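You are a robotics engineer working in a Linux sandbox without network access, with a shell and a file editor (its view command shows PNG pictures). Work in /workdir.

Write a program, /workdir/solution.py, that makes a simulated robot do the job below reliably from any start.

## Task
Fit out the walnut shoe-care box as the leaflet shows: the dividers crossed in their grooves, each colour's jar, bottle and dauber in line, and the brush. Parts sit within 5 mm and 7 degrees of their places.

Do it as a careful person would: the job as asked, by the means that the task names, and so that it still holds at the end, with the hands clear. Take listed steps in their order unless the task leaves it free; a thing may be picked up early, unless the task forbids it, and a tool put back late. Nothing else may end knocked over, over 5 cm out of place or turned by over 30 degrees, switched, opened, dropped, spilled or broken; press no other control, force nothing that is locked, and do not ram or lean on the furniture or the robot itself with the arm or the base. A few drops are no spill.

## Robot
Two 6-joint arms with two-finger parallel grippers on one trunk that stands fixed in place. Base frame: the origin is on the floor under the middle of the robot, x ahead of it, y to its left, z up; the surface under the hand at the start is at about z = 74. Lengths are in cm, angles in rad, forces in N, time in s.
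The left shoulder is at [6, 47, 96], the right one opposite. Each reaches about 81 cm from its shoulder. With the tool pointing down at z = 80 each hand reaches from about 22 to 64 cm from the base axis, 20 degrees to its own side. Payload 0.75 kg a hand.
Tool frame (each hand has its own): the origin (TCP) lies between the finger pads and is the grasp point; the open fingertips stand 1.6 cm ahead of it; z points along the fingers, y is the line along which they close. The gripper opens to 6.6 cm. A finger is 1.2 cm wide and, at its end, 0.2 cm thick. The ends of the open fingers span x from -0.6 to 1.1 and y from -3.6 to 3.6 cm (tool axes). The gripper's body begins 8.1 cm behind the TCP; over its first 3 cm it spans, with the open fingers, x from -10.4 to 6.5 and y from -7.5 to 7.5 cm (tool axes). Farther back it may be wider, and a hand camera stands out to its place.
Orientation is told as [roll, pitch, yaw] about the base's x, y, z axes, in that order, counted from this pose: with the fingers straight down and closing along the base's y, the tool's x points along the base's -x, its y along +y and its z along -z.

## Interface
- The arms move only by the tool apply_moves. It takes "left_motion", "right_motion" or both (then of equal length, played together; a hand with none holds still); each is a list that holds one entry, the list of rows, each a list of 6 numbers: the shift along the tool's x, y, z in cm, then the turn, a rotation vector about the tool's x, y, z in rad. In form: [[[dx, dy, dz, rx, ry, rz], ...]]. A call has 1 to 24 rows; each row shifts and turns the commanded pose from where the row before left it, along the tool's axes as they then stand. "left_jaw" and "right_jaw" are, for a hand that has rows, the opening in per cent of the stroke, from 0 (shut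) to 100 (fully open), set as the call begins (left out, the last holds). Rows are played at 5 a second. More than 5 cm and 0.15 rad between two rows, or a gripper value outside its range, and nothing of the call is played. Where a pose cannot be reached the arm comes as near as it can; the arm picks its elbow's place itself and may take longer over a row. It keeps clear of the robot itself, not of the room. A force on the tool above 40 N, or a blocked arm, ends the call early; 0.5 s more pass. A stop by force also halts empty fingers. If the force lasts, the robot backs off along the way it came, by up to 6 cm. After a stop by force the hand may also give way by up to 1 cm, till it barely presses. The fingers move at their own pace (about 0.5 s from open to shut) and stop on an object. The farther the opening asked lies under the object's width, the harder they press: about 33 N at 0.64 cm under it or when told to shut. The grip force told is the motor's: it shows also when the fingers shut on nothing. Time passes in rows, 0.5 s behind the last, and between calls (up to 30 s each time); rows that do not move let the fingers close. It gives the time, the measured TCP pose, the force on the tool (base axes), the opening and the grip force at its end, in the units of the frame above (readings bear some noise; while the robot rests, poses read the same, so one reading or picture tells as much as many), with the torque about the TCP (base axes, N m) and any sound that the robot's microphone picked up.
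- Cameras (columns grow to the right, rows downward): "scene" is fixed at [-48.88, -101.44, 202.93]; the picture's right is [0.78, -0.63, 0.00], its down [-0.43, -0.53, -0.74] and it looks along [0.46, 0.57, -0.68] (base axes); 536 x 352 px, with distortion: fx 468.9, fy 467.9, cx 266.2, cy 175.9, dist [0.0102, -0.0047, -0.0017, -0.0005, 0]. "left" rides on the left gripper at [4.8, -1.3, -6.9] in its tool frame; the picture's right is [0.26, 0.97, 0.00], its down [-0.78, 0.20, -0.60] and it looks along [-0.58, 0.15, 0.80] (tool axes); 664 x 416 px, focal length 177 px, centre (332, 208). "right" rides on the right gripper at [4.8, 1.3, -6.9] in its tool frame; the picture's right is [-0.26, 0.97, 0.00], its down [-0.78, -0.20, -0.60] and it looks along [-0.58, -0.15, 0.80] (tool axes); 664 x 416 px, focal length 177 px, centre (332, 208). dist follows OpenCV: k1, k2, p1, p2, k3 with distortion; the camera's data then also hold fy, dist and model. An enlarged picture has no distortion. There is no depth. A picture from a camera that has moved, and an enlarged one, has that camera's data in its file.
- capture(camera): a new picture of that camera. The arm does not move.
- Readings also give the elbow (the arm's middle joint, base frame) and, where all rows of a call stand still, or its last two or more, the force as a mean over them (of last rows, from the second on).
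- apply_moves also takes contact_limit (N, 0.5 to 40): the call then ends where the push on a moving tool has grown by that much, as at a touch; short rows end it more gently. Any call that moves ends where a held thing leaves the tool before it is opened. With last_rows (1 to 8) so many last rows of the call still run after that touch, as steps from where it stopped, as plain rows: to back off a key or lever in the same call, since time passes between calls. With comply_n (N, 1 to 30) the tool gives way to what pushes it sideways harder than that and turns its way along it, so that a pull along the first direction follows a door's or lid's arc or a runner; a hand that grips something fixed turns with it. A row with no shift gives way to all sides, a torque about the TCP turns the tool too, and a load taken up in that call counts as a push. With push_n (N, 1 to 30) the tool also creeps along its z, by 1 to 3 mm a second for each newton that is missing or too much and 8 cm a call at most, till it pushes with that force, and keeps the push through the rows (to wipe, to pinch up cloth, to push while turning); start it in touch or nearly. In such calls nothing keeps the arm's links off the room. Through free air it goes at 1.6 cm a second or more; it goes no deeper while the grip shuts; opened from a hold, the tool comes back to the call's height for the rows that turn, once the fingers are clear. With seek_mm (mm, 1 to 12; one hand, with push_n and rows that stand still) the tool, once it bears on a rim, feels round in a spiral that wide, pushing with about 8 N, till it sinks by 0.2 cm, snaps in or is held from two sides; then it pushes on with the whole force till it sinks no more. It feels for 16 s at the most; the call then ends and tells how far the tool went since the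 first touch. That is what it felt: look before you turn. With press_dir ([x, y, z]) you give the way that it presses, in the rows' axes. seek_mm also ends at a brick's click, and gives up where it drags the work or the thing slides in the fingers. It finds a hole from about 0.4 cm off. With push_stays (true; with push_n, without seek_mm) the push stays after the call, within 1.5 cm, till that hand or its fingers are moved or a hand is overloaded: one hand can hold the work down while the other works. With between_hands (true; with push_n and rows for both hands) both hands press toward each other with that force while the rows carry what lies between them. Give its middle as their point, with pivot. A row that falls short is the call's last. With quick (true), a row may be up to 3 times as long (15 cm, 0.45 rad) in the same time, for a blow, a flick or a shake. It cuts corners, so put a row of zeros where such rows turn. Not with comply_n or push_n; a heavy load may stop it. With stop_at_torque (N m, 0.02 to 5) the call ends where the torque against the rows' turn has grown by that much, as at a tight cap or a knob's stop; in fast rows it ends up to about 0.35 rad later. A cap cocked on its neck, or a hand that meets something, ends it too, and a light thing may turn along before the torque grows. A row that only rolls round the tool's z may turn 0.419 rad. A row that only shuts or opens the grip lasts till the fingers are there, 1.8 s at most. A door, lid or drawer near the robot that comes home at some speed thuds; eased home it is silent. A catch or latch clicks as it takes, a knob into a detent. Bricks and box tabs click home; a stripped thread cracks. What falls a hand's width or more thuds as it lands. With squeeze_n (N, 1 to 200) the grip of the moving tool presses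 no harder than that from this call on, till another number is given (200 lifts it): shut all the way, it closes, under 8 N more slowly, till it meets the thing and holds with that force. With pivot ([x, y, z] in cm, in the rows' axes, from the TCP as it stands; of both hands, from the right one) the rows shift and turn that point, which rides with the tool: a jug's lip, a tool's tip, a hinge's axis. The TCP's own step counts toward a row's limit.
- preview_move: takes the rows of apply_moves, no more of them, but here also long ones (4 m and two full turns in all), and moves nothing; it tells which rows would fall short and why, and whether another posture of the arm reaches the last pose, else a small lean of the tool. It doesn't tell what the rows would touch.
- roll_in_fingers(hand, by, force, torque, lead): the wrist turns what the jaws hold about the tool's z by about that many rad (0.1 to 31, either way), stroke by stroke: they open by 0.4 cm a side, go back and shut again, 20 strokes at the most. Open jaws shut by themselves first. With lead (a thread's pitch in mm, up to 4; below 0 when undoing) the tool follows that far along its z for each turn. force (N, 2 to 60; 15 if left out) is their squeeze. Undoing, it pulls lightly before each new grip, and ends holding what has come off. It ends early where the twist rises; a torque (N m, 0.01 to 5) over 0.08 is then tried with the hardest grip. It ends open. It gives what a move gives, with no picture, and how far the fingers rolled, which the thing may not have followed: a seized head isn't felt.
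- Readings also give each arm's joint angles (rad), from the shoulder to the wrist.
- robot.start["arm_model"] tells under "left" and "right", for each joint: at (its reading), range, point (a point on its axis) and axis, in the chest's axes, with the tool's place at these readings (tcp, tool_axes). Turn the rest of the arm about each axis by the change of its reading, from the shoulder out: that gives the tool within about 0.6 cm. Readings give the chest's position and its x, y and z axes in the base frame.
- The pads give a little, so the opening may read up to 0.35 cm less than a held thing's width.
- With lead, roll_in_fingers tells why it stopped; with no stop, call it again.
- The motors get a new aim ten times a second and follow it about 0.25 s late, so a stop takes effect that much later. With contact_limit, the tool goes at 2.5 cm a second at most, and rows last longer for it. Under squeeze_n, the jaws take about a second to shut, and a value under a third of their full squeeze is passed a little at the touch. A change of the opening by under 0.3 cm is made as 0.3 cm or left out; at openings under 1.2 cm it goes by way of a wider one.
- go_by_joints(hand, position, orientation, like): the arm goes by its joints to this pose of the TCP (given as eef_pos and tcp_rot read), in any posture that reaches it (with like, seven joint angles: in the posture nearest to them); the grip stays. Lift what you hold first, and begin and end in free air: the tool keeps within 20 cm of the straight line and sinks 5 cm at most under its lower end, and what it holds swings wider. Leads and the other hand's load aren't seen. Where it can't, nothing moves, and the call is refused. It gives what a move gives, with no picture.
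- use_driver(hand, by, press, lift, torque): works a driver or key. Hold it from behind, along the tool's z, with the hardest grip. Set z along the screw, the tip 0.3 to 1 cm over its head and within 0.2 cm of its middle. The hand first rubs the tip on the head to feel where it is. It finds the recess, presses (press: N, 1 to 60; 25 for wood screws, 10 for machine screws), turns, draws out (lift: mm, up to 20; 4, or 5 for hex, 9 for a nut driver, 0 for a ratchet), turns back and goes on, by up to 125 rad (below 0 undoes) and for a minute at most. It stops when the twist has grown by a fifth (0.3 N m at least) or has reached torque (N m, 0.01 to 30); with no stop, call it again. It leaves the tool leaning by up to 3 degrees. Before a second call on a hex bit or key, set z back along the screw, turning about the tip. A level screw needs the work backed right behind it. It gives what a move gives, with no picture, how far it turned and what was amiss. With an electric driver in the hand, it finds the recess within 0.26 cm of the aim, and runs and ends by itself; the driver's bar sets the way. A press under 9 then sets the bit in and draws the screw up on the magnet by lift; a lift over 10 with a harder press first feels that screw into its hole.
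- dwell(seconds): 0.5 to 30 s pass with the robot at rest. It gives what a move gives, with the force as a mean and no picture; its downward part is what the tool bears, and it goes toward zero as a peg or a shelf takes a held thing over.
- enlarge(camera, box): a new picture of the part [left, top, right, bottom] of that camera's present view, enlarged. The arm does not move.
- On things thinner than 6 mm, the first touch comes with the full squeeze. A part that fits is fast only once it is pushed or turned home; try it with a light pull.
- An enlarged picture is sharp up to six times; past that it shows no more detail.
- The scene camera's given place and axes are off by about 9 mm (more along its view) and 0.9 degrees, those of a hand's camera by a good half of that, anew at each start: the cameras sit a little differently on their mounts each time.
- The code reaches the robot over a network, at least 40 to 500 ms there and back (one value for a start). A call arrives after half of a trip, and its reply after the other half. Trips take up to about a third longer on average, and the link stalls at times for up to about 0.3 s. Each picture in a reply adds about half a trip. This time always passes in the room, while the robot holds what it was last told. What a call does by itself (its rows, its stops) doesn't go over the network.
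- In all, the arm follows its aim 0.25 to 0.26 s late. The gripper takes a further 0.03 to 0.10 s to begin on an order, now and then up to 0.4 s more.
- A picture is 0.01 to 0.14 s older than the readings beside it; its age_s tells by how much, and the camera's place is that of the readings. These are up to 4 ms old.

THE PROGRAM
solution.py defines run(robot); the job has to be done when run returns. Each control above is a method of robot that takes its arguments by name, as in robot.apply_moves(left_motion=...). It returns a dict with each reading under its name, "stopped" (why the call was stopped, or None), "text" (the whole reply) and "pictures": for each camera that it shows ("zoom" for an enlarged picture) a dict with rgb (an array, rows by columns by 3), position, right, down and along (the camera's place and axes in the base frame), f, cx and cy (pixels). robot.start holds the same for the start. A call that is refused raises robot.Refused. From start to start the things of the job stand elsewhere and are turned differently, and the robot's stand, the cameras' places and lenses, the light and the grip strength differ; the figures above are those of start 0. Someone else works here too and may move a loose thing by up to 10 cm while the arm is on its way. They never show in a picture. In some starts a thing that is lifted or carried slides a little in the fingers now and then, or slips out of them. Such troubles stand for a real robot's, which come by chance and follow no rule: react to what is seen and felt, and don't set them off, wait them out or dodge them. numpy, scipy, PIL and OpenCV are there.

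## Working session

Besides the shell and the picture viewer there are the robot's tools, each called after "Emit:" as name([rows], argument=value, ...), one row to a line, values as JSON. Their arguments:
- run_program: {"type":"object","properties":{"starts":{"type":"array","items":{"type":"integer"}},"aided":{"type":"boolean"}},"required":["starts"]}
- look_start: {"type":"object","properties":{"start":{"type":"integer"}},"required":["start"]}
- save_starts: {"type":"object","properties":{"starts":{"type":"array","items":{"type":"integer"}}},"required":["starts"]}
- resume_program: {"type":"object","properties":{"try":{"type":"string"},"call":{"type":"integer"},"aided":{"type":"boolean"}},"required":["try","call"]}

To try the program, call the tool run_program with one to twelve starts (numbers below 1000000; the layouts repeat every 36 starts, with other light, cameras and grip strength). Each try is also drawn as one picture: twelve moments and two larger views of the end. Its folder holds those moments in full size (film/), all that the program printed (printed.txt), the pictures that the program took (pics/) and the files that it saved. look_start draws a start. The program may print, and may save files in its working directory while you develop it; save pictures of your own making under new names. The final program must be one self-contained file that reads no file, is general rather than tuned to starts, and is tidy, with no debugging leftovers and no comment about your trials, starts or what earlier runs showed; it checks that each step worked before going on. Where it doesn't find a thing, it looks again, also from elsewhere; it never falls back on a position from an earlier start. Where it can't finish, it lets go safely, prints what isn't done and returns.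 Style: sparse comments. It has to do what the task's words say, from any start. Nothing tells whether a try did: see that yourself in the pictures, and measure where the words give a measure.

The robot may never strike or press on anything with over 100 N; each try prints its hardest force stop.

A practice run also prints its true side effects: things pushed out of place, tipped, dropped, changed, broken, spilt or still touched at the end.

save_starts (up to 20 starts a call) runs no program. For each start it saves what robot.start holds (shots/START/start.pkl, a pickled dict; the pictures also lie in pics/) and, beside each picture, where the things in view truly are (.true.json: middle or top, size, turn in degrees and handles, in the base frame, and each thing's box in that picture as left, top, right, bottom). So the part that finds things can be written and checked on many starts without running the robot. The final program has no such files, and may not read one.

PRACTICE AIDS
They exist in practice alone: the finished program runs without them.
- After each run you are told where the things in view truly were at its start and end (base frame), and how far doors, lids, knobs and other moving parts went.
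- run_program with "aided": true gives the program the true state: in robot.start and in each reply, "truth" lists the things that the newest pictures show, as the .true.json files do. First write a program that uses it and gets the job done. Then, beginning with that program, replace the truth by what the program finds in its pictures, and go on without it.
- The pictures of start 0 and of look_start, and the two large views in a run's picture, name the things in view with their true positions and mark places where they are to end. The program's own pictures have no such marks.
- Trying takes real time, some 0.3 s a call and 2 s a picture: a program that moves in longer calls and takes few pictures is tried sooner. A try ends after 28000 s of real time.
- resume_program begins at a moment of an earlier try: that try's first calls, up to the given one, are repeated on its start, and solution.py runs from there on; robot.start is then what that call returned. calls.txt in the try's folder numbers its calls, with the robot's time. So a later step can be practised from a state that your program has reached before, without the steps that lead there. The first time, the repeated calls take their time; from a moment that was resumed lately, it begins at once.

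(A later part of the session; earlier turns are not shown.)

```bash
cd /workdir && cat src/f_bench.py && cat dev/drop3.py dev/hook.py dev/main_exp.py
```

```text
# ---------------------------------------------------------------- the bench as the pictures show it

SURVEY = [((33, 8, 100), -10, 10), ((52, 8, 99), -25, 22), ((44, 14, 100), -65, 15),
          ((54, 36, 99), -45, 5), ((44, 30, 99), 15, 12), ((30, 30, 101), 0, 0)]
SEARCHES = 5
STOCK = [LONG] + [SHORT] * 3 + BOTTLES + JARS + DAUBERS + [BRUSH]


class Part:
    """A part's pose is kept in the box's frame while it is in the box, and is None while it is held or lost."""

    def __init__(self, kind):
        self.kind, self.T, self.boxed, self.seat = kind, None, False, None
        self.home, self.last = None, np.array([45.0, 0.0, TABLE])
        self.searches, self.vain = SEARCHES, []  # where it was reached for in vain

    def doubt(self, T, fading):
        away = np.linalg.norm(np.array([self.last] + self.vain) - carry(T, self.kind.middle), axis=1)
        far = 0 if self.home is None else 0.015 * max(away[0] - 30, 0)
        return fading * min(away[0], 25) + far + 0.08 * (away[1:] < 3.5).sum()


class Bench:
    def __init__(self, robot):
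        self.arms = [Arm(robot, hand) for hand in HANDS]
        self.calibration = Calibration(self.arms)
        self.parts, self.racks = [Part(kind) for kind in STOCK], []
        self.ground = self.busy = None
        self.first = []  # the survey's pictures
        self.just_found = False

    @property
    def box(self):
        return self.calibration.box

    def where(self, part):
        return self.box @ part.T if part.boxed else part.T

    def put(self, part, T):
        local = inv(self.box) @ T
        part.boxed = bool((np.abs(carry(local, part.kind.middle)[:2]) < (7.6, 15.05)).all())
        part.T, part.last = local if part.boxed else T, carry(T, part.kind.middle)
        part.home = part.last if part.home is None else part.home

    def things(self, without=None):
        """Shapes and poses of all that is known to stand on the table."""
        parts = [(p.kind.shape, self.where(p)) for p in self.parts if p.T is not None and p is not without]
        return parts + self.racks + ([(BOX, self.box)] if self.calibration.place.any() else [])

    def room(self, poses, balls, without=None, more=()):
        """For each pose, the balls' least distance from known things, and their depth in what may be a thing."""
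        X = carry(poses, balls[:, :3]).reshape(-1, 3)
        radii = np.tile(balls[:, 3], len(X) // len(balls))
        free = X[:, 2] - TABLE
        for shape, T in self.things(without) + list(more):
            local = carry(inv(T), X)
            near = np.flatnonzero((np.abs(local - shape.centre) < shape.extent + 3 + radii[:, None]).all(1))
            free[near] = np.minimum(free[near], shape.distance(local[near]))
        depth = (self.ground.height(X) if self.ground else 12) + TABLE + radii - X[:, 2]
        return (free - radii).reshape(-1, len(balls)).min(1), np.maximum(depth.reshape(-1, len(balls)).max(1), 0)

    def other(self, arm):
        return self.arms[arm is self.arms[0]]

    def company(self, arm):
        """The other hand and its load, as things."""
        other = self.other(arm)
        return [(GRIPPER, other.tool), (other.held[0].kind.shape, other.load)] if other.held else []

    def travel(self, arm, goal):
        """Takes the arm to the goal's angles, as low over everything as is safe."""
        balls, start = arm.balls, arm.now
        line = arm.true_pose(np.linspace(start, goal, 2 + int(np.abs(goal - start).max() / 0.04)))
        heights, routes = line[:, 2, 3].copy(), []
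        apart = np.linalg.norm(line[:, None, :2, 3] - line[[0, -1], :2, 3], axis=2)
        excused = np.maximum(self.room(line[[0, -1]], balls)[1] - 0.4 * apart, 0).max(1)
        for rise in np.arange(0, 22, 1.5):
            line[:, 2, 3] = np.maximum(heights, min(heights[0], heights[-1]) + rise)
            path = arm.angles(line)[0]
            free, depth = self.room(arm.true_pose(path), balls, more=self.company(arm))
            lack = np.maximum(np.minimum(0.6 + 0.5 * apart.min(1), 3.0 if arm.held else 1.8) - free, 0).max()
            routes.append((30 * lack + 2 * np.maximum(depth - excused, 0).max() + rise, rise, path, line[:, 2, 3] - heights))
            if routes[-1][0] == rise:
                break
        _, _, path, raised = min(routes, key=lambda route: route[:2])
        if raised[0] > 1:
            arm.glide(arm.true_pose(path[0]), 3.0)
        if raised[-1] > 1:
            arm.follow(path[1:])
            arm.glide(arm.true_pose(goal), 3.0)
        else:
            arm.follow(np.vstack([path[1:], goal]))

    def park(self, arm):
        goal = arm.angles(tool_pose((30, 42 * arm.side, 106), -0.2 * arm.side, 0.1))[0]
        if np.abs(arm.now - goal).max() > 0.15:
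            self.travel(arm, goal)

    def call(self, arm):
        """Clears the table for this arm."""
        self.busy = self.other(arm)
        self.park(self.busy)
        self.busy = arm

    def shoot(self, arm):
        return Shot(arm, *arm.capture())

    def vantage(self, arm, target, distance, tried=(), along=None):
        """Angles from which the camera sees the target well, unlike those tried or along a line, and what they cost."""
        radial = heading(target - arm.links.shoulder)
        choices = itertools.product(np.radians(np.arange(-90, 91, 18)), np.radians(np.arange(-10, 51, 12)), (-0.8, 0, 0.8), (0, 5))
        T = np.array([tool_pose(target, radial + a, lean, roll) @ pose((-2.5, 0, -distance - more)) for a, lean, roll, more in choices])
        c, cost = arm.angles(T)[0], arm.strain(T) + 0.1 * (np.linalg.norm(T[:, :3, 3] - target, axis=1) - distance)
        free, depth = self.room(T, gripper_balls(arm.side, OPEN), more=self.company(arm))
        cost += 10 * np.maximum(2.8 - free, 0) + 4 * depth
        eyes = (T @ arm.mount)[:, :3, 3]
        if along is not None:
            cost += 4 * np.maximum(0.6 - np.abs(unit(eyes - target) @ along), 0)
        for shape, where in self.things() + self.company(arm):
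            back = inv(where)
            if shape.distance(carry(back, target)[None])[0] > 0.2:
                cost += 1.5 * shape.hides(np.tile(carry(back, target), (len(T), 1)), carry(back, eyes))
        for other in tried:
            cost += 4 * np.exp(-((c - other) ** 2).sum(1) / 0.8)
        return c[cost.argmin()], cost.min()

    def view(self, target, distance, shots=(), arms=None):
        """A picture of the target from a new side, by the arm that takes it most easily."""
        offers = []
        for arm in arms or self.arms:
            goal, cost = self.vantage(arm, np.array(target), distance, [s.angles for s in shots if s.arm is arm])
            offers.append((cost + (arm is not self.busy) + 99 * bool(arm.held), arm, goal))
        _, arm, goal = min(offers, key=lambda offer: offer[0])
        self.call(arm)
        arm.jaw = arm.jaw if arm.held else OPEN
        self.travel(arm, goal)
        return self.shoot(arm)

    def watch(self, arm, target):
        """A picture by the free hand, which sees from the side how this one holds its part."""
        other = self.other(arm)
        self.travel(other, self.vantage(other, target, 13, along=arm.tool[:3, 1])[0])
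        return self.shoot(other)

    def anchor(self, shot):
        """Ties a picture to the box, if it shows it."""
        appears = self.check_box(shot)
        shot.camera = self.box @ inv(appears) @ shot.camera
        return shot

    def blockers(self, shot, without=None):
        held = shot.arm.held
        own = [(held[0].kind.shape, shot.tool @ inv(held[1]))] if held and held[0] is not without else []
        return self.things(without) + own + self.company(shot.arm)

    def box_share(self, shot):
        return shot.sees(carry(self.box, grid((-7, 0, 7), (-14, -7, 0, 7, 14), [RIM]))).mean()

    def see_box(self, shot):
        """Refines the calibration by a picture. Gives the box's pose as it appears there, and whether the picture speaks against it."""
        if not self.box_share(shot):
            return None, False
        blockers = [(shape, T) for shape, T in self.blockers(shot) if shape is not BOX]
        freedom = self.calibration.freedom(shot)
        found = fit([(shot, BOX, self.box)], freedom, blockers)
        print("   box fit", round(found.score, 2), round(found.weakest, 2), found.count, gap(self.box, found.motion @ self.box).round(3))  # dbg
        if found.weakest < 0.37 or found.count < 40:
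            return None, found.count > 40 and found.weakest < (0.33 if found.count > 100 else 0.2)
        appears = inv(shot.camera) @ found.motion @ self.box
        self.calibration.update(shot, freedom, found)
        return shot.camera @ appears, False

    def check_box(self, shot):
        """The box's pose as a picture shows it, or as it is known where the picture can't tell."""
        appears, denied = self.see_box(shot)
        if denied and not self.just_found:
            raise BoxMoved("the box isn't where it was")
        return self.box if appears is None else appears

    def find_box(self, shots):
        chart = Chart(shots, (10, -46), (86, 44), 0.6)
        self.calibration.put_box(chart.peaks(BOX_PROBES, np.eye(4), np.radians(np.arange(0, 360, 8)), 1)[0][1])
        rough, guesses = self.box, []
        shots = sorted(shots, key=lambda s: -self.box_share(s) / np.linalg.norm(s.eye - rough[:3, 3]) ** 0.5)
        for flip, along in itertools.product((np.eye(4), HALF_TURN), (-3, 3)):
            T = rough @ pose((0, along, 0)) @ flip
            fits = [fit([(s, BOX, T)], loose(rough[:3, 3], (1.5, 2, 1), (0.03, 0.03, 0.08))) for s in shots[:3]]
            guesses.append((np.mean([f.score for f in fits]), max(fits, key=lambda f: f.score).motion @ T))
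        self.calibration.put_box(max(guesses, key=lambda guess: guess[0])[1], 1.5)
        return sum(self.see_box(s)[0] is not None for s in shots if self.box_share(s) > 0.3) > 1

    def plain(self, part, T, shot):
        """The share of a part at T that a picture would show."""
        size = part.kind.size
        X = carry(T, grid(*[(-a / 2.5, a / 2.5) for a in size[:2]], size[2] * np.array([0.4, 1])))
        seen = shot.sees(X)
        for shape, where in self.blockers(shot, part):
            seen &= ~shape.hides(carry(inv(where), X), carry(inv(where), shot.eye))
        return seen.mean()

    def measure(self, part, T, shots, shift=0.4, tilt=0.0):
        """Fits a part, near T, to the pictures that show it best."""
        kind = part.kind
        worth = [self.plain(part, T, shot) ** 2 / np.linalg.norm(shot.eye - T[:3, 3]) for shot in shots]
        best = [shots[k] for n, k in enumerate(np.argsort(worth)[:-5:-1]) if n == 0 or worth[k] > 0.005]
        upright = T[2, 2] > 0.99
        turns = (tilt * (not (kind.flat and upright and tilt < 0.1)), tilt, 0 if kind.round and upright else shift / 8 + tilt)
        freedom = loose(carry(T, kind.middle), (shift, shift, 0.12 + 4 * tilt), turns, turn([0, 0, heading(T[:3, 0])]))
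        found = fit([(shot, kind.shape, T) for shot in best], freedom, self.things(part))
        return found.score * min(1, found.count / 25), found.motion @ T

    def measure_either(self, part, T, shots, shift, tilt):
        """As measure, but a divider that doesn't stand is also tried with its edges swapped, if a picture shows its face."""
        face = part.kind.flat and any(abs(carry(inv(T), shot.eye)[1]) > 4 for shot in shots)
        flips = [np.eye(4)] + [about(part.kind.middle, (np.pi, 0, 0))] * bool(face and T[2, 2] < 0.9)
        return max((self.measure(part, T @ flip, shots, shift, tilt) for flip in flips), key=lambda found: found[0])

    def crowded(self, part, T):
        X = carry(T, part.kind.balls[:, :3])
        things = [(shape, where) for shape, where in self.things(part) if shape is not part.kind.rack]
        return any((shape.distance(carry(inv(where), X)) < 0.7 * (shape is part.kind.shape)).mean() > 0.25 for shape, where in things)

    def sighting(self, part, T, chart, probes, shift, tilt):
        """Fits a part near T and rates it by colours and edges. What stood there in the first pictures is a fixture."""
        kind, likely = part.kind, chart.rate(probes, T)
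        score, T = self.measure_either(part, T, chart.views, shift, tilt)
        if score < 0.25 or self.crowded(part, T):
            return 0, T
        sunk = max(TABLE - carry(T, kind.balls[:, :3])[:, 2].min(), 0)
        rating = max(likely, chart.rate(probes, T)) + 1.5 * score - sunk - tilt * kind.flat
        if self.first:
            middle, homes = carry(T, kind.middle), [other.home for other in self.parts if other.kind is kind]
            rating -= 0.03 * max(self.ground.height(middle[None])[0] - kind.size[2] - 1, 0)
            if rating > 0.7 and all(home is not None and np.linalg.norm(middle - home) > 2 for home in homes):
                rating -= 1.5 * max(self.measure(part, T, self.first, 0.15, 0.02)[0] - 0.25, 0)
        return rating, T

    def find(self, part, chart, demand=0.0, fading=0.0):
        """Looks for a part all over a chart. With fading, a sighting counts for less the farther it is from the last."""
        kind, guesses = part.kind, []
        rests = kind.rests[:1] if part.home is None else kind.rests
        beyond = (np.abs(carry(inv(self.box), chart.floor)[..., :2]) - (7.6, 15.05)).max(-1)
        for rest in rests:
            allowed = beyond < kind.size.max() / 4 if rest.boxed else beyond > 0
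            peaks = chart.peaks(rest.probes, rest.T, rest.yaws, 2 if rest.tilt else 14 if kind is SHORT else 5, allowed)
            guesses += [(likely - rest.tilt - part.doubt(T, fading), rest, T) for likely, T in peaks if likely > 0.3 and not self.crowded(part, T)]
        guesses = sorted(guesses, key=lambda guess: -guess[0])[:3 + len(rests) // 2]
        found = [self.sighting(part, T, chart, rest.probes, 0.4 + 2 * rest.tilt, rest.tilt) for _, rest, T in guesses]
        if not found:
            return False
        rating, T = max(found, key=lambda sighting: sighting[0] - part.doubt(sighting[1], fading))
        if len(rests) > 1 and kind.round and rating < kind.sure + 0.3:
            head = kind.size[2] - 1.2
            for tilt, azimuth in grid((0.45, 0.9, 1.35), np.arange(10) * np.pi / 5):
                askew = pose(carry(T, head * UP), turn([0, 0, azimuth]) @ turn([0, tilt, 0])) @ pose(-head * UP)
                found.append(self.sighting(part, askew, chart, kind.bulk, 0.9, 0.2))
        rating, T = max(((rating - part.doubt(T, fading), T) for rating, T in found), key=lambda sighting: sighting[0])
        print("   find", kind.name, len(rests), round(rating, 2), 0, np.r_[carry(T, kind.middle), T[2, :3]].round(2))  # dbg
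        if rating > kind.sure + demand:
            self.put(part, T)
        elif not fading:
            part.last = carry(T, kind.middle)
        return part.T is not None

    def locate(self, part):
        """Looks for a part around where it was last, from more and more sides, then all over the table."""
        part.T, part.seat, shots = None, None, []
        demand = (0.2 if part.home is None else 0.45) - 0.06 * (SEARCHES - part.searches)
        part.searches -= 1
        centre = np.r_[part.last[:2], TABLE + 3]
        for reach in (0, 0, 0, 0, 9, 9, 9):
            angle = 2.1 * len(shots)
            shots.append(self.anchor(self.view(centre + reach * np.array([math.cos(angle), math.sin(angle), 0]), 22, shots)))
            chart = Chart(shots, centre[:2] - 21 - reach, centre[:2] + 21 + reach)
            if len(shots) > 2 and self.find(part, chart, demand - 0.075 * len(shots), 0.01):
                return True
        part.vain += [part.last] if part.home is None else []
        return self.find(part, Chart(shots + self.look_round()))

    def roll_call(self, shot, but=None):
        """Notes as lost the loose parts that a picture should show plainly and doesn't; tells whether all are there."""
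        complete = True
        for part in self.parts:
            if part.T is not None and part.seat is None and part is not but:
                T = self.where(part)
                near = np.linalg.norm(carry(T, part.kind.middle) - shot.eye) < 22
                if near and self.plain(part, T, shot) > 0.7 and self.measure(part, T, [shot], 0.3)[0] < 0.12:
                    print("   MISSING", part.kind.name, self.measure(part, T, [shot], 0.3)[0])  # dbg
                    part.T, complete = None, False
        return complete

    def relocate_box(self):
        centre, shots = self.box[:3, 3] + 3 * UP, []
        for _ in range(3):
            shots.append(self.view(centre, 26, shots))
        self.just_found = self.find_box(shots) or self.find_box(self.look_round())
        return self.just_found

    def look_round(self):
        shots = []
        for arm in self.arms:
            if arm.held:
                continue
            self.call(arm)
            arm.jaw, takes = OPEN, []
            for (x, y, z), azimuth, lean in SURVEY:
                self.travel(arm, arm.angles(tool_pose((x, y * arm.side, z), math.radians(azimuth) * arm.side, math.radians(lean)))[0])
                takes.append(arm.capture())
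            if self.ground is None:
                learn_camera(arm, takes)
            shots += [Shot(arm, *take) for take in takes]
        return shots

    def survey(self):
        shots = self.look_round()
        found = self.find_box(shots)
        for arm in self.arms[::-1]:
            near = []
            for offset in ((0, 0, 3), (0, 0, 3), (0, 0, 3), (10, 14 * arm.side, 3)):
                near.append(self.view(self.box[:3, 3] + offset, 20, near, [arm]))
                if self.box_share(near[-1]) > 0.3:
                    found = self.see_box(near[-1])[0] is not None
            shots += near
        if not found and not self.relocate_box():
            return False
        for shot in shots:
            shot.refresh()
        chart = Chart(shots)
        self.ground = Ground(chart, self.box)
        for part in self.parts:
            self.find(part, chart)
        self.racks = [(p.kind.rack, shifted(p.T, (0, 0, TABLE - p.T[2, 3]))) for p in self.parts if p.T is not None and p.kind.rack]
        self.ground.explain(self.things())
        self.first = shots
        return True


# ---- practice only: lets dividers fall beside the box's wall or onto a rack; ends after the dividers
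import os, re
_number = int(re.findall(r'start(\d+)', os.getcwd())[-1]) if re.findall(r'start(\d+)', os.getcwd()) else -1
_todo = ["long", "short"]
_plain_pick, _plain_advance, _plain_drag = Job.pick, Job.advance, Job.drag
_rng = np.random.default_rng(max(_number, 0))
def _true(arm):
    return [(t['name'][:5], t['centre'], t['yaw'], t['tilt']) for t in arm.robot.calls[-1][2].get('truth', []) if 'divider' in t['name']]
def _pick(self, leg):
    _plain_pick(self, leg)
    name = leg.part.kind.name
    for word in _todo:
        if word in name:
            _todo.remove(word)
            arm, kind, bench = leg.arm, leg.part.kind, self.bench
            here, best = arm.load, None
            for _ in range(600):
                if _number % 2:
                    side = -np.sign(bench.box[0, 0])
                    P = bench.box @ planar(side * (7.6 + _rng.uniform(3.0, 4.2)), _rng.uniform(-6, 6), 0, _rng.choice([-1, 1]) * np.pi / 2 + _rng.normal() * 0.05)
                    P = shifted(about(P[:3, 3], (0, 0.5, 0)) @ P, _rng.uniform(0.8, 3) * UP)
                else:
                    P = shifted(about(carry(here, kind.middle), here[:3, 0] * _rng.choice([-1, 1]) * _rng.uniform(0.3, 0.6), here[:3, 1] * _rng.uniform(-3, 3)) @ here, -1.5 * UP)
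                T = P @ arm.held[1]
                cost = min(arm.strain(T), 99) + 20 * max(0.4 - bench.room(T[None], arm.balls)[0][0], 0) + _rng.uniform(0, 3)
                if best is None or cost < best[0]: best = cost, T
            if _number % 2: bench.travel(arm, arm.angles(shifted(best[1], 4 * UP))[0])
            arm.glide(best[1], 1.0, False)
            print('DROP', name, round(best[0], 1), carry(arm.load, kind.middle).round(1))
            arm.grip(4)
            raise Stopped('dropped')
def _drag(self, leg):
    print('   true before', _true(leg.arm)); _plain_drag(self, leg); print('   true after', _true(leg.arm))
Job.pick, Job.drag = _pick, _drag
Job.advance = lambda self: STEPS[1] not in self.checked and _plain_advance(self)


# ---- development hook
import pickle, sys, time, traceback
_log = open('log.txt', 'w')
def print(*a):
    _log.write(' '.join(str(x) for x in a) + '\n'); _log.flush()
class Recorder:
    def __init__(self, robot):
        self.robot, self.start, self.Refused, self.calls = robot, robot.start, robot.Refused, []
        self.truth = {}
        self.keep(robot.start)
    def keep(self, r):
        for i, t in enumerate(r.get('truth', [])): self.truth[t['name']] = t
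    def __getattr__(self, name):
        def call(**k):
            r = getattr(self.robot, name)(**k)
            slim = {a: b for a, b in r.items() if a != 'pictures'}
            slim['pictures'] = {c: dict(p, rgb=cv2.imencode('.jpg', p['rgb'], [cv2.IMWRITE_JPEG_QUALITY, 96, cv2.IMWRITE_JPEG_SAMPLING_FACTOR, cv2.IMWRITE_JPEG_SAMPLING_FACTOR_444])[1]) for c, p in r.get('pictures', {}).items()}
            self.calls.append((name, k, slim)); self.keep(r)
            if r.get('stopped'): print('   STOP', len(self.calls), r['stopped'])
            if name in ('capture', 'enlarge'):
                _pictures[0] += 1; print('   [call %d picture %d]' % (len(self.calls), _pictures[0]))
            return r
        return call
    def save(self, **more):
        pickle.dump(dict(start=self.start, calls=self.calls, fits=_fits, **more), open('rec.pkl', 'wb'))
_plain_fit, _fits = fit, {}
def fit(sights, freedom, blockers=(), coarse=True):
    found = _plain_fit(sights, freedom, blockers, coarse)
    for view, shape, T in sights:
        if hasattr(view, 'number') and view.number > 20:
            U = found.motion @ T
            E = shape.edges(carry(inv(U), view.eye), U[2, :3])
            _fits.setdefault(view.number, []).append(view.project(carry(U, E[:, :3])).astype(np.float32))
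    return found
_plain_init, _pictures = Shot.__init__, [0]
def _numbered(self, *a, **k):
    _plain_init(self, *a, **k); self.number = _pictures[0]
Shot.__init__ = _numbered
def run(robot):
    np.set_printoptions(suppress=True, linewidth=200)
    robot = Recorder(robot)
    try:
        Job(robot).run()
    except Exception:
        print(traceback.format_exc())
    robot.save()
```

```bash
cd /workdir && for s in 2400 2401 2402 2403 2404 2405; do echo "=== $s"; grep -E "DROP|drag|pressed|true|MISHAP|pick |ABANDON|Not in|fitted|STOP" runs/052_start$s/log.txt | cut -c1-210 | head -60; done
```

```text
=== 2400
  pick long divider left score 0.67 off [-0.02  0.06 -0.02  0.    0.    0.  ] lean 8 cost 0.4  
DROP long divider 0.1 [31.  -0.1 79. ]
MISHAP dropped opening 3.98 [29.7  2.4 80.9]
  pick long divider left score 0.64 off [ 0.03  0.   -0.03  0.    0.    0.  ] lean 8 cost 0.5  
  pick short divider right score 0.64 off [-0.06  0.07 -0.06  0.    0.   -0.  ] lean 16 cost 0.9  
DROP short divider 0.2 [ 32.9 -17.6  79.2]
MISHAP dropped opening 3.98 [ 35.8 -16.4  80.9]
  pick short divider right score 0.68 off [-0.09  0.09 -0.05  0.    0.   -0.01] lean 16 cost 1.0  
  pick short divider right score 0.58 off [ 0.02 -0.01  0.    0.    0.   -0.  ] lean 32 cost 3.1  
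  pick short divider right score 0.66 off [-0.07  0.07 -0.03  0.    0.   -0.01] lean 16 cost 5.3 relay 
  pick short divider left score 0.62 off [ 0.07 -0.04 -0.08  0.    0.    0.01] lean 0 cost 0.4  
Not in place: black jar, brown jar, red jar, blue jar, black bottle, brown bottle, red bottle, blue bottle, black dauber, brown dauber, red dauber, blue dauber, brush
=== 2401
  pick long divider left score 0.63 off [ 0.04 -0.17  0.26  0.    0.    0.  ] lean 0 cost 0.4  
DROP long divider 0.1 [32.4  6.7 76.4]
MISHAP dropped opening 3.78 [32.8  8.8 79. ]
MISHAP the box isn't where it was opening 6.59 [31.2 17.2 80.1]
   true before [('long ', [31.9, 6.3, 74.3], -90.0, 90), ('short', [31.2, -18.4, 76.5], 2.0, 0), ('short', [31.3, -22.6, 76.5], 2.0, 0), ('short', [31.5, -26.8, 76.5], 2.0, 0)]
  drag long divider left score 0.69 cost 19.8 [31.3  7.2 74.5] [2. 0. 0.] 3
   pressed [-0.08  0.22 -0.86  0.01  0.01  0.  ] [-3.1, 2.6, 14.9]
   dragged [ 0.08  0.44 -0.86  0.01  0.01  0.  ] [-6.4, 3.6, 9.7]
   true after [('long ', [33.8, 6.0, 74.3], -90.0, 90), ('short', [31.2, -18.4, 76.5], 2.0, 0), ('short', [31.3, -22.6, 76.5], 2.0, 0), ('short', [31.5, -26.8, 76.5], 2.0, 0)]
   true before [('long ', [33.8, 6.0, 74.3], -90.0, 90), ('short', [31.2, -18.4, 76.5], 2.0, 0), ('short', [31.3, -22.6, 76.5], 2.0, 0), ('short', [31.5, -26.8, 76.5], 2.0, 0)]
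  drag long divider left score 0.78 cost 18.5 [34.   6.5 74.4] [-0.9 -9.   0. ] 10
   pressed [-0.23  0.28 -0.97  0.01  0.01 -0.  ] [-4.4, 5.1, 12.3]
   dragged [-0.86 -0.01 -1.02  0.01  0.01  0.  ] [-0.9, 7.2, 10.0]
   true after [('long ', [33.8, -2.8, 74.3], -89.0, 90), ('short', [31.2, -18.4, 76.5], 2.0, 0), ('short', [31.3, -22.6, 76.5], 2.0, 0), ('short', [31.5, -26.8, 76.5], 2.0, 0)]
   true before [('long ', [33.8, -2.8, 74.3], -89.0, 90), ('short', [31.2, -18.4, 76.5], 2.0, 0), ('short', [31.3, -22.6, 76.5], 2.0, 0), ('short', [31.5, -26.8, 76.5], 2.0, 0)]
  drag long divider left score 0.78 cost 20.3 [34.1 -2.4 74.5] [-0.3 10.   0. ] 11
   pressed [-0.17  0.28 -1.01  0.01  0.01  0.  ] [-4.4, 7.3, 11.2]
   dragged [-0.27  0.67 -1.    0.02  0.01  0.01] [2.3, -5.9, 4.3]
   true after [('long ', [33.9, 6.0, 74.3], -89.0, 90), ('short', [31.2, -18.4, 76.5], 2.0, 0), ('short', [31.3, -22.6, 76.5], 2.0, 0), ('short', [31.5, -26.8, 76.5], 2.0, 0)]
   true before [('long ', [33.9, 6.0, 74.3], -89.0, 90), ('short', [31.2, -18.4, 76.5], 2.0, 0), ('short', [31.3, -22.6, 76.5], 2.0, 0), ('short', [31.5, -26.8, 76.5], 2.0, 0)]
  drag long divider left score 0.76 cost 20.3 [34.2  6.5 74.4] [-0.  2.  0.] 3
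   pressed [-0.21  0.23 -0.94  0.01  0.01  0.  ] [-4.6, 4.9, 15.3]
   dragged [-0.26  0.61 -1.01  0.02  0.01  0.  ] [3.0, -5.3, 3.1]
   true after [('long ', [34.1, 7.5, 74.3], -90.0, 90), ('short', [31.2, -18.4, 76.5], 2.0, 0), ('short', [31.3, -22.6, 76.5], 2.0, 0), ('short', [31.5, -26.8, 76.5], 2.0, 0)]
  pick long divider left score 0.78 off [-0.08 -0.05 -0.14  0.    0.   -0.  ] lean 0 cost 17.0  spare
  pick short divider right score 0.62 off [ 0.08 -0.16 -0.1   0.    0.   -0.  ] lean 8 cost 0.5  
DROP short divider 0.1 [34.7 -4.8 77.8]
MISHAP dropped opening 3.8 [35.2 -7.3 80. ]
  pick short divider right score 0.61 off [ 0.16 -0.03 -0.08  0.    0.   -0.01] lean 8 cost 0.6  
  pick short divider right score 0.6 off [ 0.04 -0.23  0.02  0.    0.   -0.02] lean 24 cost 2.1  
   true before [('long ', [42.8, 3.0, 76.7], -88.0, 0), ('short', [33.8, -5.2, 74.3], 95.0, 90), ('short', [43.0, -2.8, 76.7], 2.0, 0), ('short', [42.8, 3.1, 76.7], 2.0, 0)]
  drag short divider right score 0.72 cost 14.4 [34.  -4.8 74.2] [-0.8 -2.1  0. ] 3
   pressed [-0.19 -0.11 -0.74 -0.01  0.01  0.  ] [-2.4, -4.2, 12.3]
   dragged [-0.26 -0.46 -0.79 -0.02  0.01 -0.  ] [2.2, 4.7, 0.1]
   true after [('long ', [42.8, 3.0, 76.7], -88.0, 0), ('short', [33.2, -6.6, 74.3], 95.0, 90), ('short', [43.0, -2.8, 76.7], 2.0, 0), ('short', [42.8, 3.1, 76.7], 2.0, 0)]
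  pick short divider right score 0.85 off [ 0.09 -0.03 -0.14  0.01  0.01  0.  ] lean 10 cost 14.5  spare
MISHAP the fingers missed the short divider opening 0.0 [33.6 -2.9 76.3]
   true before [('long ', [42.9, 3.0, 76.7], -88.0, 0), ('short', [33.8, -6.7, 74.3], 91.0, 90), ('short', [43.0, -2.8, 76.7], 2.0, 0), ('short', [42.8, 3.1, 76.7], 2.0, 0)]
  drag short divider right score 0.8 cost 14.9 [33.6 -6.2 74.2] [-0.3  3.   0. ] 4
   pressed [-0.27 -0.1  -0.85 -0.    0.01  0.  ] [-2.0, -2.5, 16.9]
   dragged [-0.8   0.02 -0.83 -0.01  0.02 -0.01] [-0.7, -6.4, 12.8]
   true after [('long ', [42.9, 3.0, 76.7], -88.0, 0), ('short', [34.4, -3.5, 74.3], 92.0, 90), ('short', [43.0, -2.8, 76.7], 2.0, 0), ('short', [42.8, 3.1, 76.7], 2.0, 0)]
   true before [('long ', [42.9, 3.0, 76.7], -88.0, 0), ('short', [34.4, -3.5, 74.3], 92.0, 90), ('short', [43.0, -2.8, 76.7], 2.0, 0), ('short', [42.8, 3.1, 76.7], 2.0, 0)]
  drag short divider right score 0.83 cost 14.6 [34.7 -3.1 74.4] [-1.9 -3.1  0. ] 4
   pressed [-0.16 -0.1  -0.83 -0.    0.01 -0.  ] [-2.0, -2.3, 11.3]
   dragged [-0.34 -0.48 -0.87 -0.02  0.01 -0.  ] [2.4, 4.1, 2.0]
   true after [('long ', [42.9, 3.0, 76.7], -88.0, 0), ('short', [32.9, -5.9, 74.3], 92.0, 90), ('short', [43.0, -2.8, 76.7], 2.0, 0), ('short', [42.8, 3.1, 76.7], 2.0, 0)]
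  pick short divider right score 0.82 off [ 0.11 -0.   -0.05  0.01  0.02 -0.  ] lean 10 cost 14.1  spare
MISHAP the fingers missed the short divider opening 0.0 [33.7 -9.  76.4]
   true before [('long ', [42.9, 3.0, 76.7], -88.0, 0), ('short', [32.9, -5.8, 74.3], 92.0, 90), ('short', [43.0, -2.8, 76.7], 2.0, 0), ('short', [42.9, 3.1, 76.7], 2.0, 0)]
  drag short divider right score 0.86 cost 14.5 [33.3 -5.5 74.2] [-0.1  2.   0. ] 3
   pressed [-0.15 -0.18 -0.84 -0.01  0.    0.  ] [-0.4, 0.1, 18.0]
   dragged [-0.59 -0.06 -0.87 -0.01  0.01  0.01] [-2.8, -6.4, 9.7]
   true after [('long ', [42.9, 3.0, 76.7], -88.0, 0), ('short', [33.4, -3.8, 74.3], 91.0, 90), ('short', [43.0, -2.8, 76.7], 2.0, 0), ('short', [42.9, 3.1, 76.7], 2.0, 0)]
   true before [('long ', [42.9, 3.0, 76.7], -88.0, 0), ('short', [33.4, -3.8, 74.3], 91.0, 90), ('short', [43.0, -2.8, 76.7], 2.0, 0), ('short', [42.9, 3.1, 76.7], 2.0, 0)]
  drag short divider right score 0.87 cost 14.6 [33.6 -3.4 74.4] [-0.9 -3.   0. ] 4
   pressed [-0.15 -0.21 -0.84 -0.01  0.    0.  ] [-3.4, -5.8, 11.7]
   dragged [-0.27 -0.42 -0.88 -0.02  0.01 -0.  ] [5.6, 4.7, 2.7]
   true after [('long ', [42.9, 3.0, 76.7], -88.0, 0), ('short', [32.8, -6.0, 74.3], 91.0, 90), ('short', [43.0, -2.8, 76.7], 2.0, 0), ('short', [42.9, 3.1, 76.7], 2.0, 0)]
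Not in place: short divider, black jar, brown jar, red jar, blue jar, black bottle, brown bottle, red bottle, blue bottle, black dauber, brown dauber, red dauber, blue dauber, brush
=== 2402
  pick long divider right score 0.63 off [-0.02 -0.04 -0.19  0.    0.   -0.  ] lean 16 cost 0.6  
DROP long divider 0.1 [35.1 -5.8 78.9]
MISHAP dropped opening 4.0 [35.3 -8.7 80.8]
  pick long divider right score 0.78 off [ 0.01 -0.04 -0.18  0.01 -0.02 -0.01] lean 10 cost 12.7  spare
   STOP 107 stopped in row 9 (left hand): the arm was blocked; the commanded pose is now the measured one
MISHAP stopped in row 9 (left hand): the arm was blocked; the commanded pose is now the measured one opening 0.49 [50.2 -3.2 83.8]
   STOP 109 stopped in row 4 (left hand): the arm was blocked; the commanded pose is now the measured one
MISHAP stopped in row 4 (left hand): the arm was blocked; the commanded pose is now the measured one opening 0.49 [50.5 -3.2 85.7]
  pick short divider right score 0.56 off [ 0.13 -0.07  0.05  0.    0.    0.  ] lean 0 cost 0.4  
DROP short divider 0.1 [ 40.2 -31.9  79. ]
MISHAP dropped opening 4.0 [ 37.6 -33.   81. ]
  pick short divider right score 0.39 off [-0.01  0.09 -0.02  0.    0.    0.  ] lean 0 cost 0.4  
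  pick short divider right score 0.52 off [-0.02  0.58 -0.08  0.    0.    0.01] lean -16 cost 1.2  
  pick short divider right score 0.5 off [ 0.06 -0.   -0.23 -0.01 -0.01 -0.01] lean 0 cost 14.2  spare
MISHAP the fingers missed the short divider opening 0.0 [ 35.2 -33.4  77.9]
  pick short divider right score 0.22 off [ 0.15  0.87 -0.06 -0.03 -0.02  0.09] lean 10 cost 14.5  spare
   STOP 357 stopped in row 1 (right hand): the force on the tool passed its limit at 40 N (the readings are from after the stop); the commanded pose is now the measured one
MISHAP stopped in row 1 (right hand): the force on the tool passed its limit at 40 N (the readings are from after the stop); the commanded pose is now the measured one opening 2.95 [ 35.8 -32.7  77.7]
Not in place: short divider, black jar, brown jar, red jar, blue jar, black bottle, brown bottle, red bottle, blue bottle, black dauber, brown dauber, red dauber, blue dauber, brush
=== 2403
  pick long divider right score 0.63 off [-0.09  0.03  0.    0.    0.   -0.  ] lean 0 cost 0.4  
DROP long divider 0.1 [ 35.5 -15.6  78. ]
MISHAP dropped opening 3.86 [ 36.1 -18.2  79.8]
Not in place: long divider, short divider, short divider, short divider, black jar, brown jar, red jar, blue jar, black bottle, brown bottle, red bottle, blue bottle, black dauber, brown dauber, red dauber, blu
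=== 2404
  pick long divider right score 0.66 off [-0.07  0.13  0.07  0.    0.   -0.  ] lean 0 cost 0.4  
DROP long divider 0.0 [27.1 -1.5 79.7]
MISHAP dropped opening 3.99 [27.6 -4.1 81.7]
   true before [('long ', [30.7, -1.5, 74.8], -92.0, 108), ('short', [28.1, -27.3, 76.5], 12.0, 0), ('short', [29.0, -31.4, 76.5], 12.0, 0), ('short', [29.9, -35.5, 76.5], 12.0, 0)]
  drag long divider right score 0.62 cost 20.0 [31.  -1.7 75. ] [1.1 1.9 0. ] 3
   pressed [-0.19 -0.34 -1.46 -0.01  0.01 -0.  ] [-3.6, -5.8, 17.2]
   STOP 77 stopped in row 6 (right hand): the force on the tool passed its limit at 40 N (the readings are from after the stop); the commanded pose is now the measured one
MISHAP stopped in row 6 (right hand): the force on the tool passed its limit at 40 N (the readings are from after the stop); the commanded pose is now the measured one opening 5.81 [31.7 -1.1 76.3]
  pick long divider left score 0.8 off [ 0.    0.02 -0.11 -0.01 -0.    0.  ] lean -20 cost 19.7  spare
   STOP 92 stopped in row 5 (left hand): the force on the tool passed its limit at 52 N (the readings are from after the stop); the commanded pose is now the measured one
MISHAP stopped in row 5 (left hand): the force on the tool passed its limit at 52 N (the readings are from after the stop); the commanded pose is now the measured one opening 4.36 [32.5  8.7 79.8]
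  pick long divider left score 0.8 off [-0.02  0.01 -0.06  0.   -0.    0.  ] lean -20 cost 20.6  spare
   STOP 102 stopped in row 7 (left hand): the force on the tool passed its limit at 40 N (the readings are from after the stop); the commanded pose is now the measured one
MISHAP stopped in row 7 (left hand): the force on the tool passed its limit at 40 N (the readings are from after the stop); the commanded pose is now the measured one opening 4.32 [32.3  8.5 78.4]
   true before [('long ', [31.2, -1.3, 74.3], -92.0, 90), ('short', [28.1, -27.3, 76.5], 12.0, 0), ('short', [29.0, -31.4, 76.5], 12.0, 0), ('short', [29.9, -35.5, 76.5], 12.0, 0)]
  drag long divider left score 0.76 cost 19.9 [30.9 -1.2 74.4] [1.1 1.9 0. ] 3
   pressed [-0.17  0.34 -0.89  0.01  0.01  0.  ] [-3.2, 5.5, 9.4]
   dragged [ 0.01  0.77 -0.92  0.02  0.01  0.01] [0.7, -5.3, 4.5]
   true after [('long ', [32.2, 0.0, 74.3], -93.0, 90), ('short', [28.1, -27.3, 76.5], 12.0, 0), ('short', [29.0, -31.4, 76.5], 12.0, 0), ('short', [29.9, -35.5, 76.5], 12.0, 0)]
  pick long divider left score 0.82 off [ 0.39 -0.38 -0.14 -0.01  0.01 -0.01] lean 0 cost 16.9  spare
MISHAP the fingers missed the long divider opening 0.0 [32.9  8.9 76.1]
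MISHAP the box isn't where it was opening 6.53 [32.8  9.6 79.5]
  pick long divider left score 0.88 off [ 0.    0.   -0.08  0.    0.01 -0.  ] lean 0 cost 17.3  spare
  pick short divider right score 0.65 off [-0.   -0.04 -0.07  0.    0.   -0.  ] lean 0 cost 0.4  
DROP short divider 0.1 [ 27.3 -25.8  79. ]
MISHAP dropped opening 3.99 [ 30.3 -24.4  80.8]
  pick short divider right score 0.64 off [ 0.01  0.01 -0.04  0.    0.   -0.  ] lean 0 cost 0.4  
  pick short divider right score 0.65 off [ 0.   -0.06 -0.02  0.    0.   -0.01] lean 0 cost 0.6  
MISHAP the short divider doesn't go down opening 0.49 [38.1 -5.1 84.4]
   true before [('long ', [40.9, -4.9, 76.7], -91.0, 0), ('short', [27.2, -24.7, 74.8], 12.0, 108), ('short', [40.7, -10.7, 76.7], -1.0, 0), ('short', [41.1, 0.9, 76.7], 179.0, 0)]
  drag short divider right score 0.76 cost 16.6 [ 27.  -24.9  74.7] [0.1 5.1 0. ] 6
   STOP 325 stopped in row 8 (right hand): the force on the tool passed its limit at 40 N (the readings are from after the stop); the commanded pose is now the measured one
MISHAP stopped in row 8 (right hand): the force on the tool passed its limit at 40 N (the readings are from after the stop); the commanded pose is now the measured one opening 5.78 [ 27.2 -24.1  76.7]
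   true before [('long ', [40.9, -4.9, 76.7], -91.0, 0), ('short', [27.0, -24.8, 74.8], 12.0, 108), ('short', [40.7, -10.7, 76.7], -1.0, 0), ('short', [41.1, 0.9, 76.7], 179.0, 0)]
  drag short divider right score 0.61 cost 16.4 [ 26.8 -25.   74.6] [0.  5.1 0. ] 6
   STOP 341 stopped in row 8 (right hand): the force on the tool passed its limit at 40 N (the readings are from after the stop); the commanded pose is now the measured one
MISHAP stopped in row 8 (right hand): the force on the tool passed its limit at 40 N (the readings are from after the stop); the commanded pose is now the measured one opening 5.78 [ 26.9 -24.5  76.8]
   true before [('long ', [40.9, -4.9, 76.7], -91.0, 0), ('short', [26.8, -24.9, 74.7], 13.0, 107), ('short', [40.7, -10.7, 76.7], -1.0, 0), ('short', [41.1, 0.9, 76.7], 179.0, 0)]
  drag short divider right score 0.56 cost 16.4 [ 26.6 -25.   74.6] [0.1 9.2 0. ] 10
   STOP 357 stopped in row 9 (right hand): the force on the tool passed its limit at 40 N (the readings are from after the stop); the commanded pose is now the measured one
MISHAP stopped in row 9 (right hand): the force on the tool passed its limit at 40 N (the readings are from after the stop); the commanded pose is now the measured one opening 5.78 [ 26.8 -24.8  76.8]
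   true before [('long ', [40.9, -4.9, 76.7], -91.0, 0), ('short', [26.4, -25.0, 74.7], 14.0, 107), ('short', [40.7, -10.7, 76.7], -1.0, 0), ('short', [41.1, 0.9, 76.7], 179.0, 0)]
  drag short divider right score 0.6 cost 15.7 [ 26.2 -25.1  74.8] [0.1 4.1 0. ] 5
   pressed [-0.76 -0.92 -1.4  -0.03  0.01  0.03] [-2.3, 6.2, 26.4]
   STOP 374 stopped in row 12 (right hand): the force on the tool passed its limit at 50 N (the readings are from after the stop); the commanded pose is now the measured one
MISHAP stopped in row 12 (right hand): the force on the tool passed its limit at 50 N (the readings are from after the stop); the commanded pose is now the measured one opening 5.87 [ 27.2 -23.3  75.8]
   true before [('long ', [40.9, -4.9, 76.7], -91.0, 0), ('short', [26.4, -25.3, 74.8], 14.0, 108), ('short', [40.7, -10.7, 76.7], -1.0, 0), ('short', [41.1, 0.9, 76.7], 179.0, 0)]
  drag short divider right score 0.87 cost 15.8 [ 26.3 -25.5  74.4] [0.1 4.1 0. ] 5
   pressed [-0.28 -0.73 -1.39 -0.04  0.01  0.01] [-8.7, -6.7, 37.7]
   STOP 393 stopped in row 6 (right hand): the force on the tool passed its limit at 40 N (the readings are from after the stop); the commanded pose is now the measured one
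MISHAP stopped in row 6 (right hand): the force on the tool passed its limit at 40 N (the readings are from after the stop); the commanded pose is now the measured one opening 5.78 [ 27.  -25.2  76.6]
Not in place: short divider, black jar, brown jar, red jar, blue jar, black bottle, brown bottle, red bottle, blue bottle, black dauber, brown dauber, red dauber, blue dauber, brush
=== 2405
  pick long divider left score 0.65 off [-0.01 -0.01  0.01  0.    0.    0.  ] lean 16 cost 0.9  
DROP long divider 0.2 [41.1  7.8 76.8]
MISHAP dropped opening 3.77 [41.7 10.3 79.4]
MISHAP the box isn't where it was opening 6.6 [41.8 18.5 80.5]
  pick long divider left score 0.68 off [ 0.76 -0.24 -0.34  0.   -0.07 -0.02] lean 10 cost 20.0  spare
MISHAP the fingers missed the long divider opening 0.0 [42.6 17.7 76.8]
Not in place: long divider, short divider, short divider, short divider, black jar, brown jar, red jar, blue jar, black bottle, brown bottle, red bottle, blue bottle, black dauber, brown dauber, red dauber, blu
```

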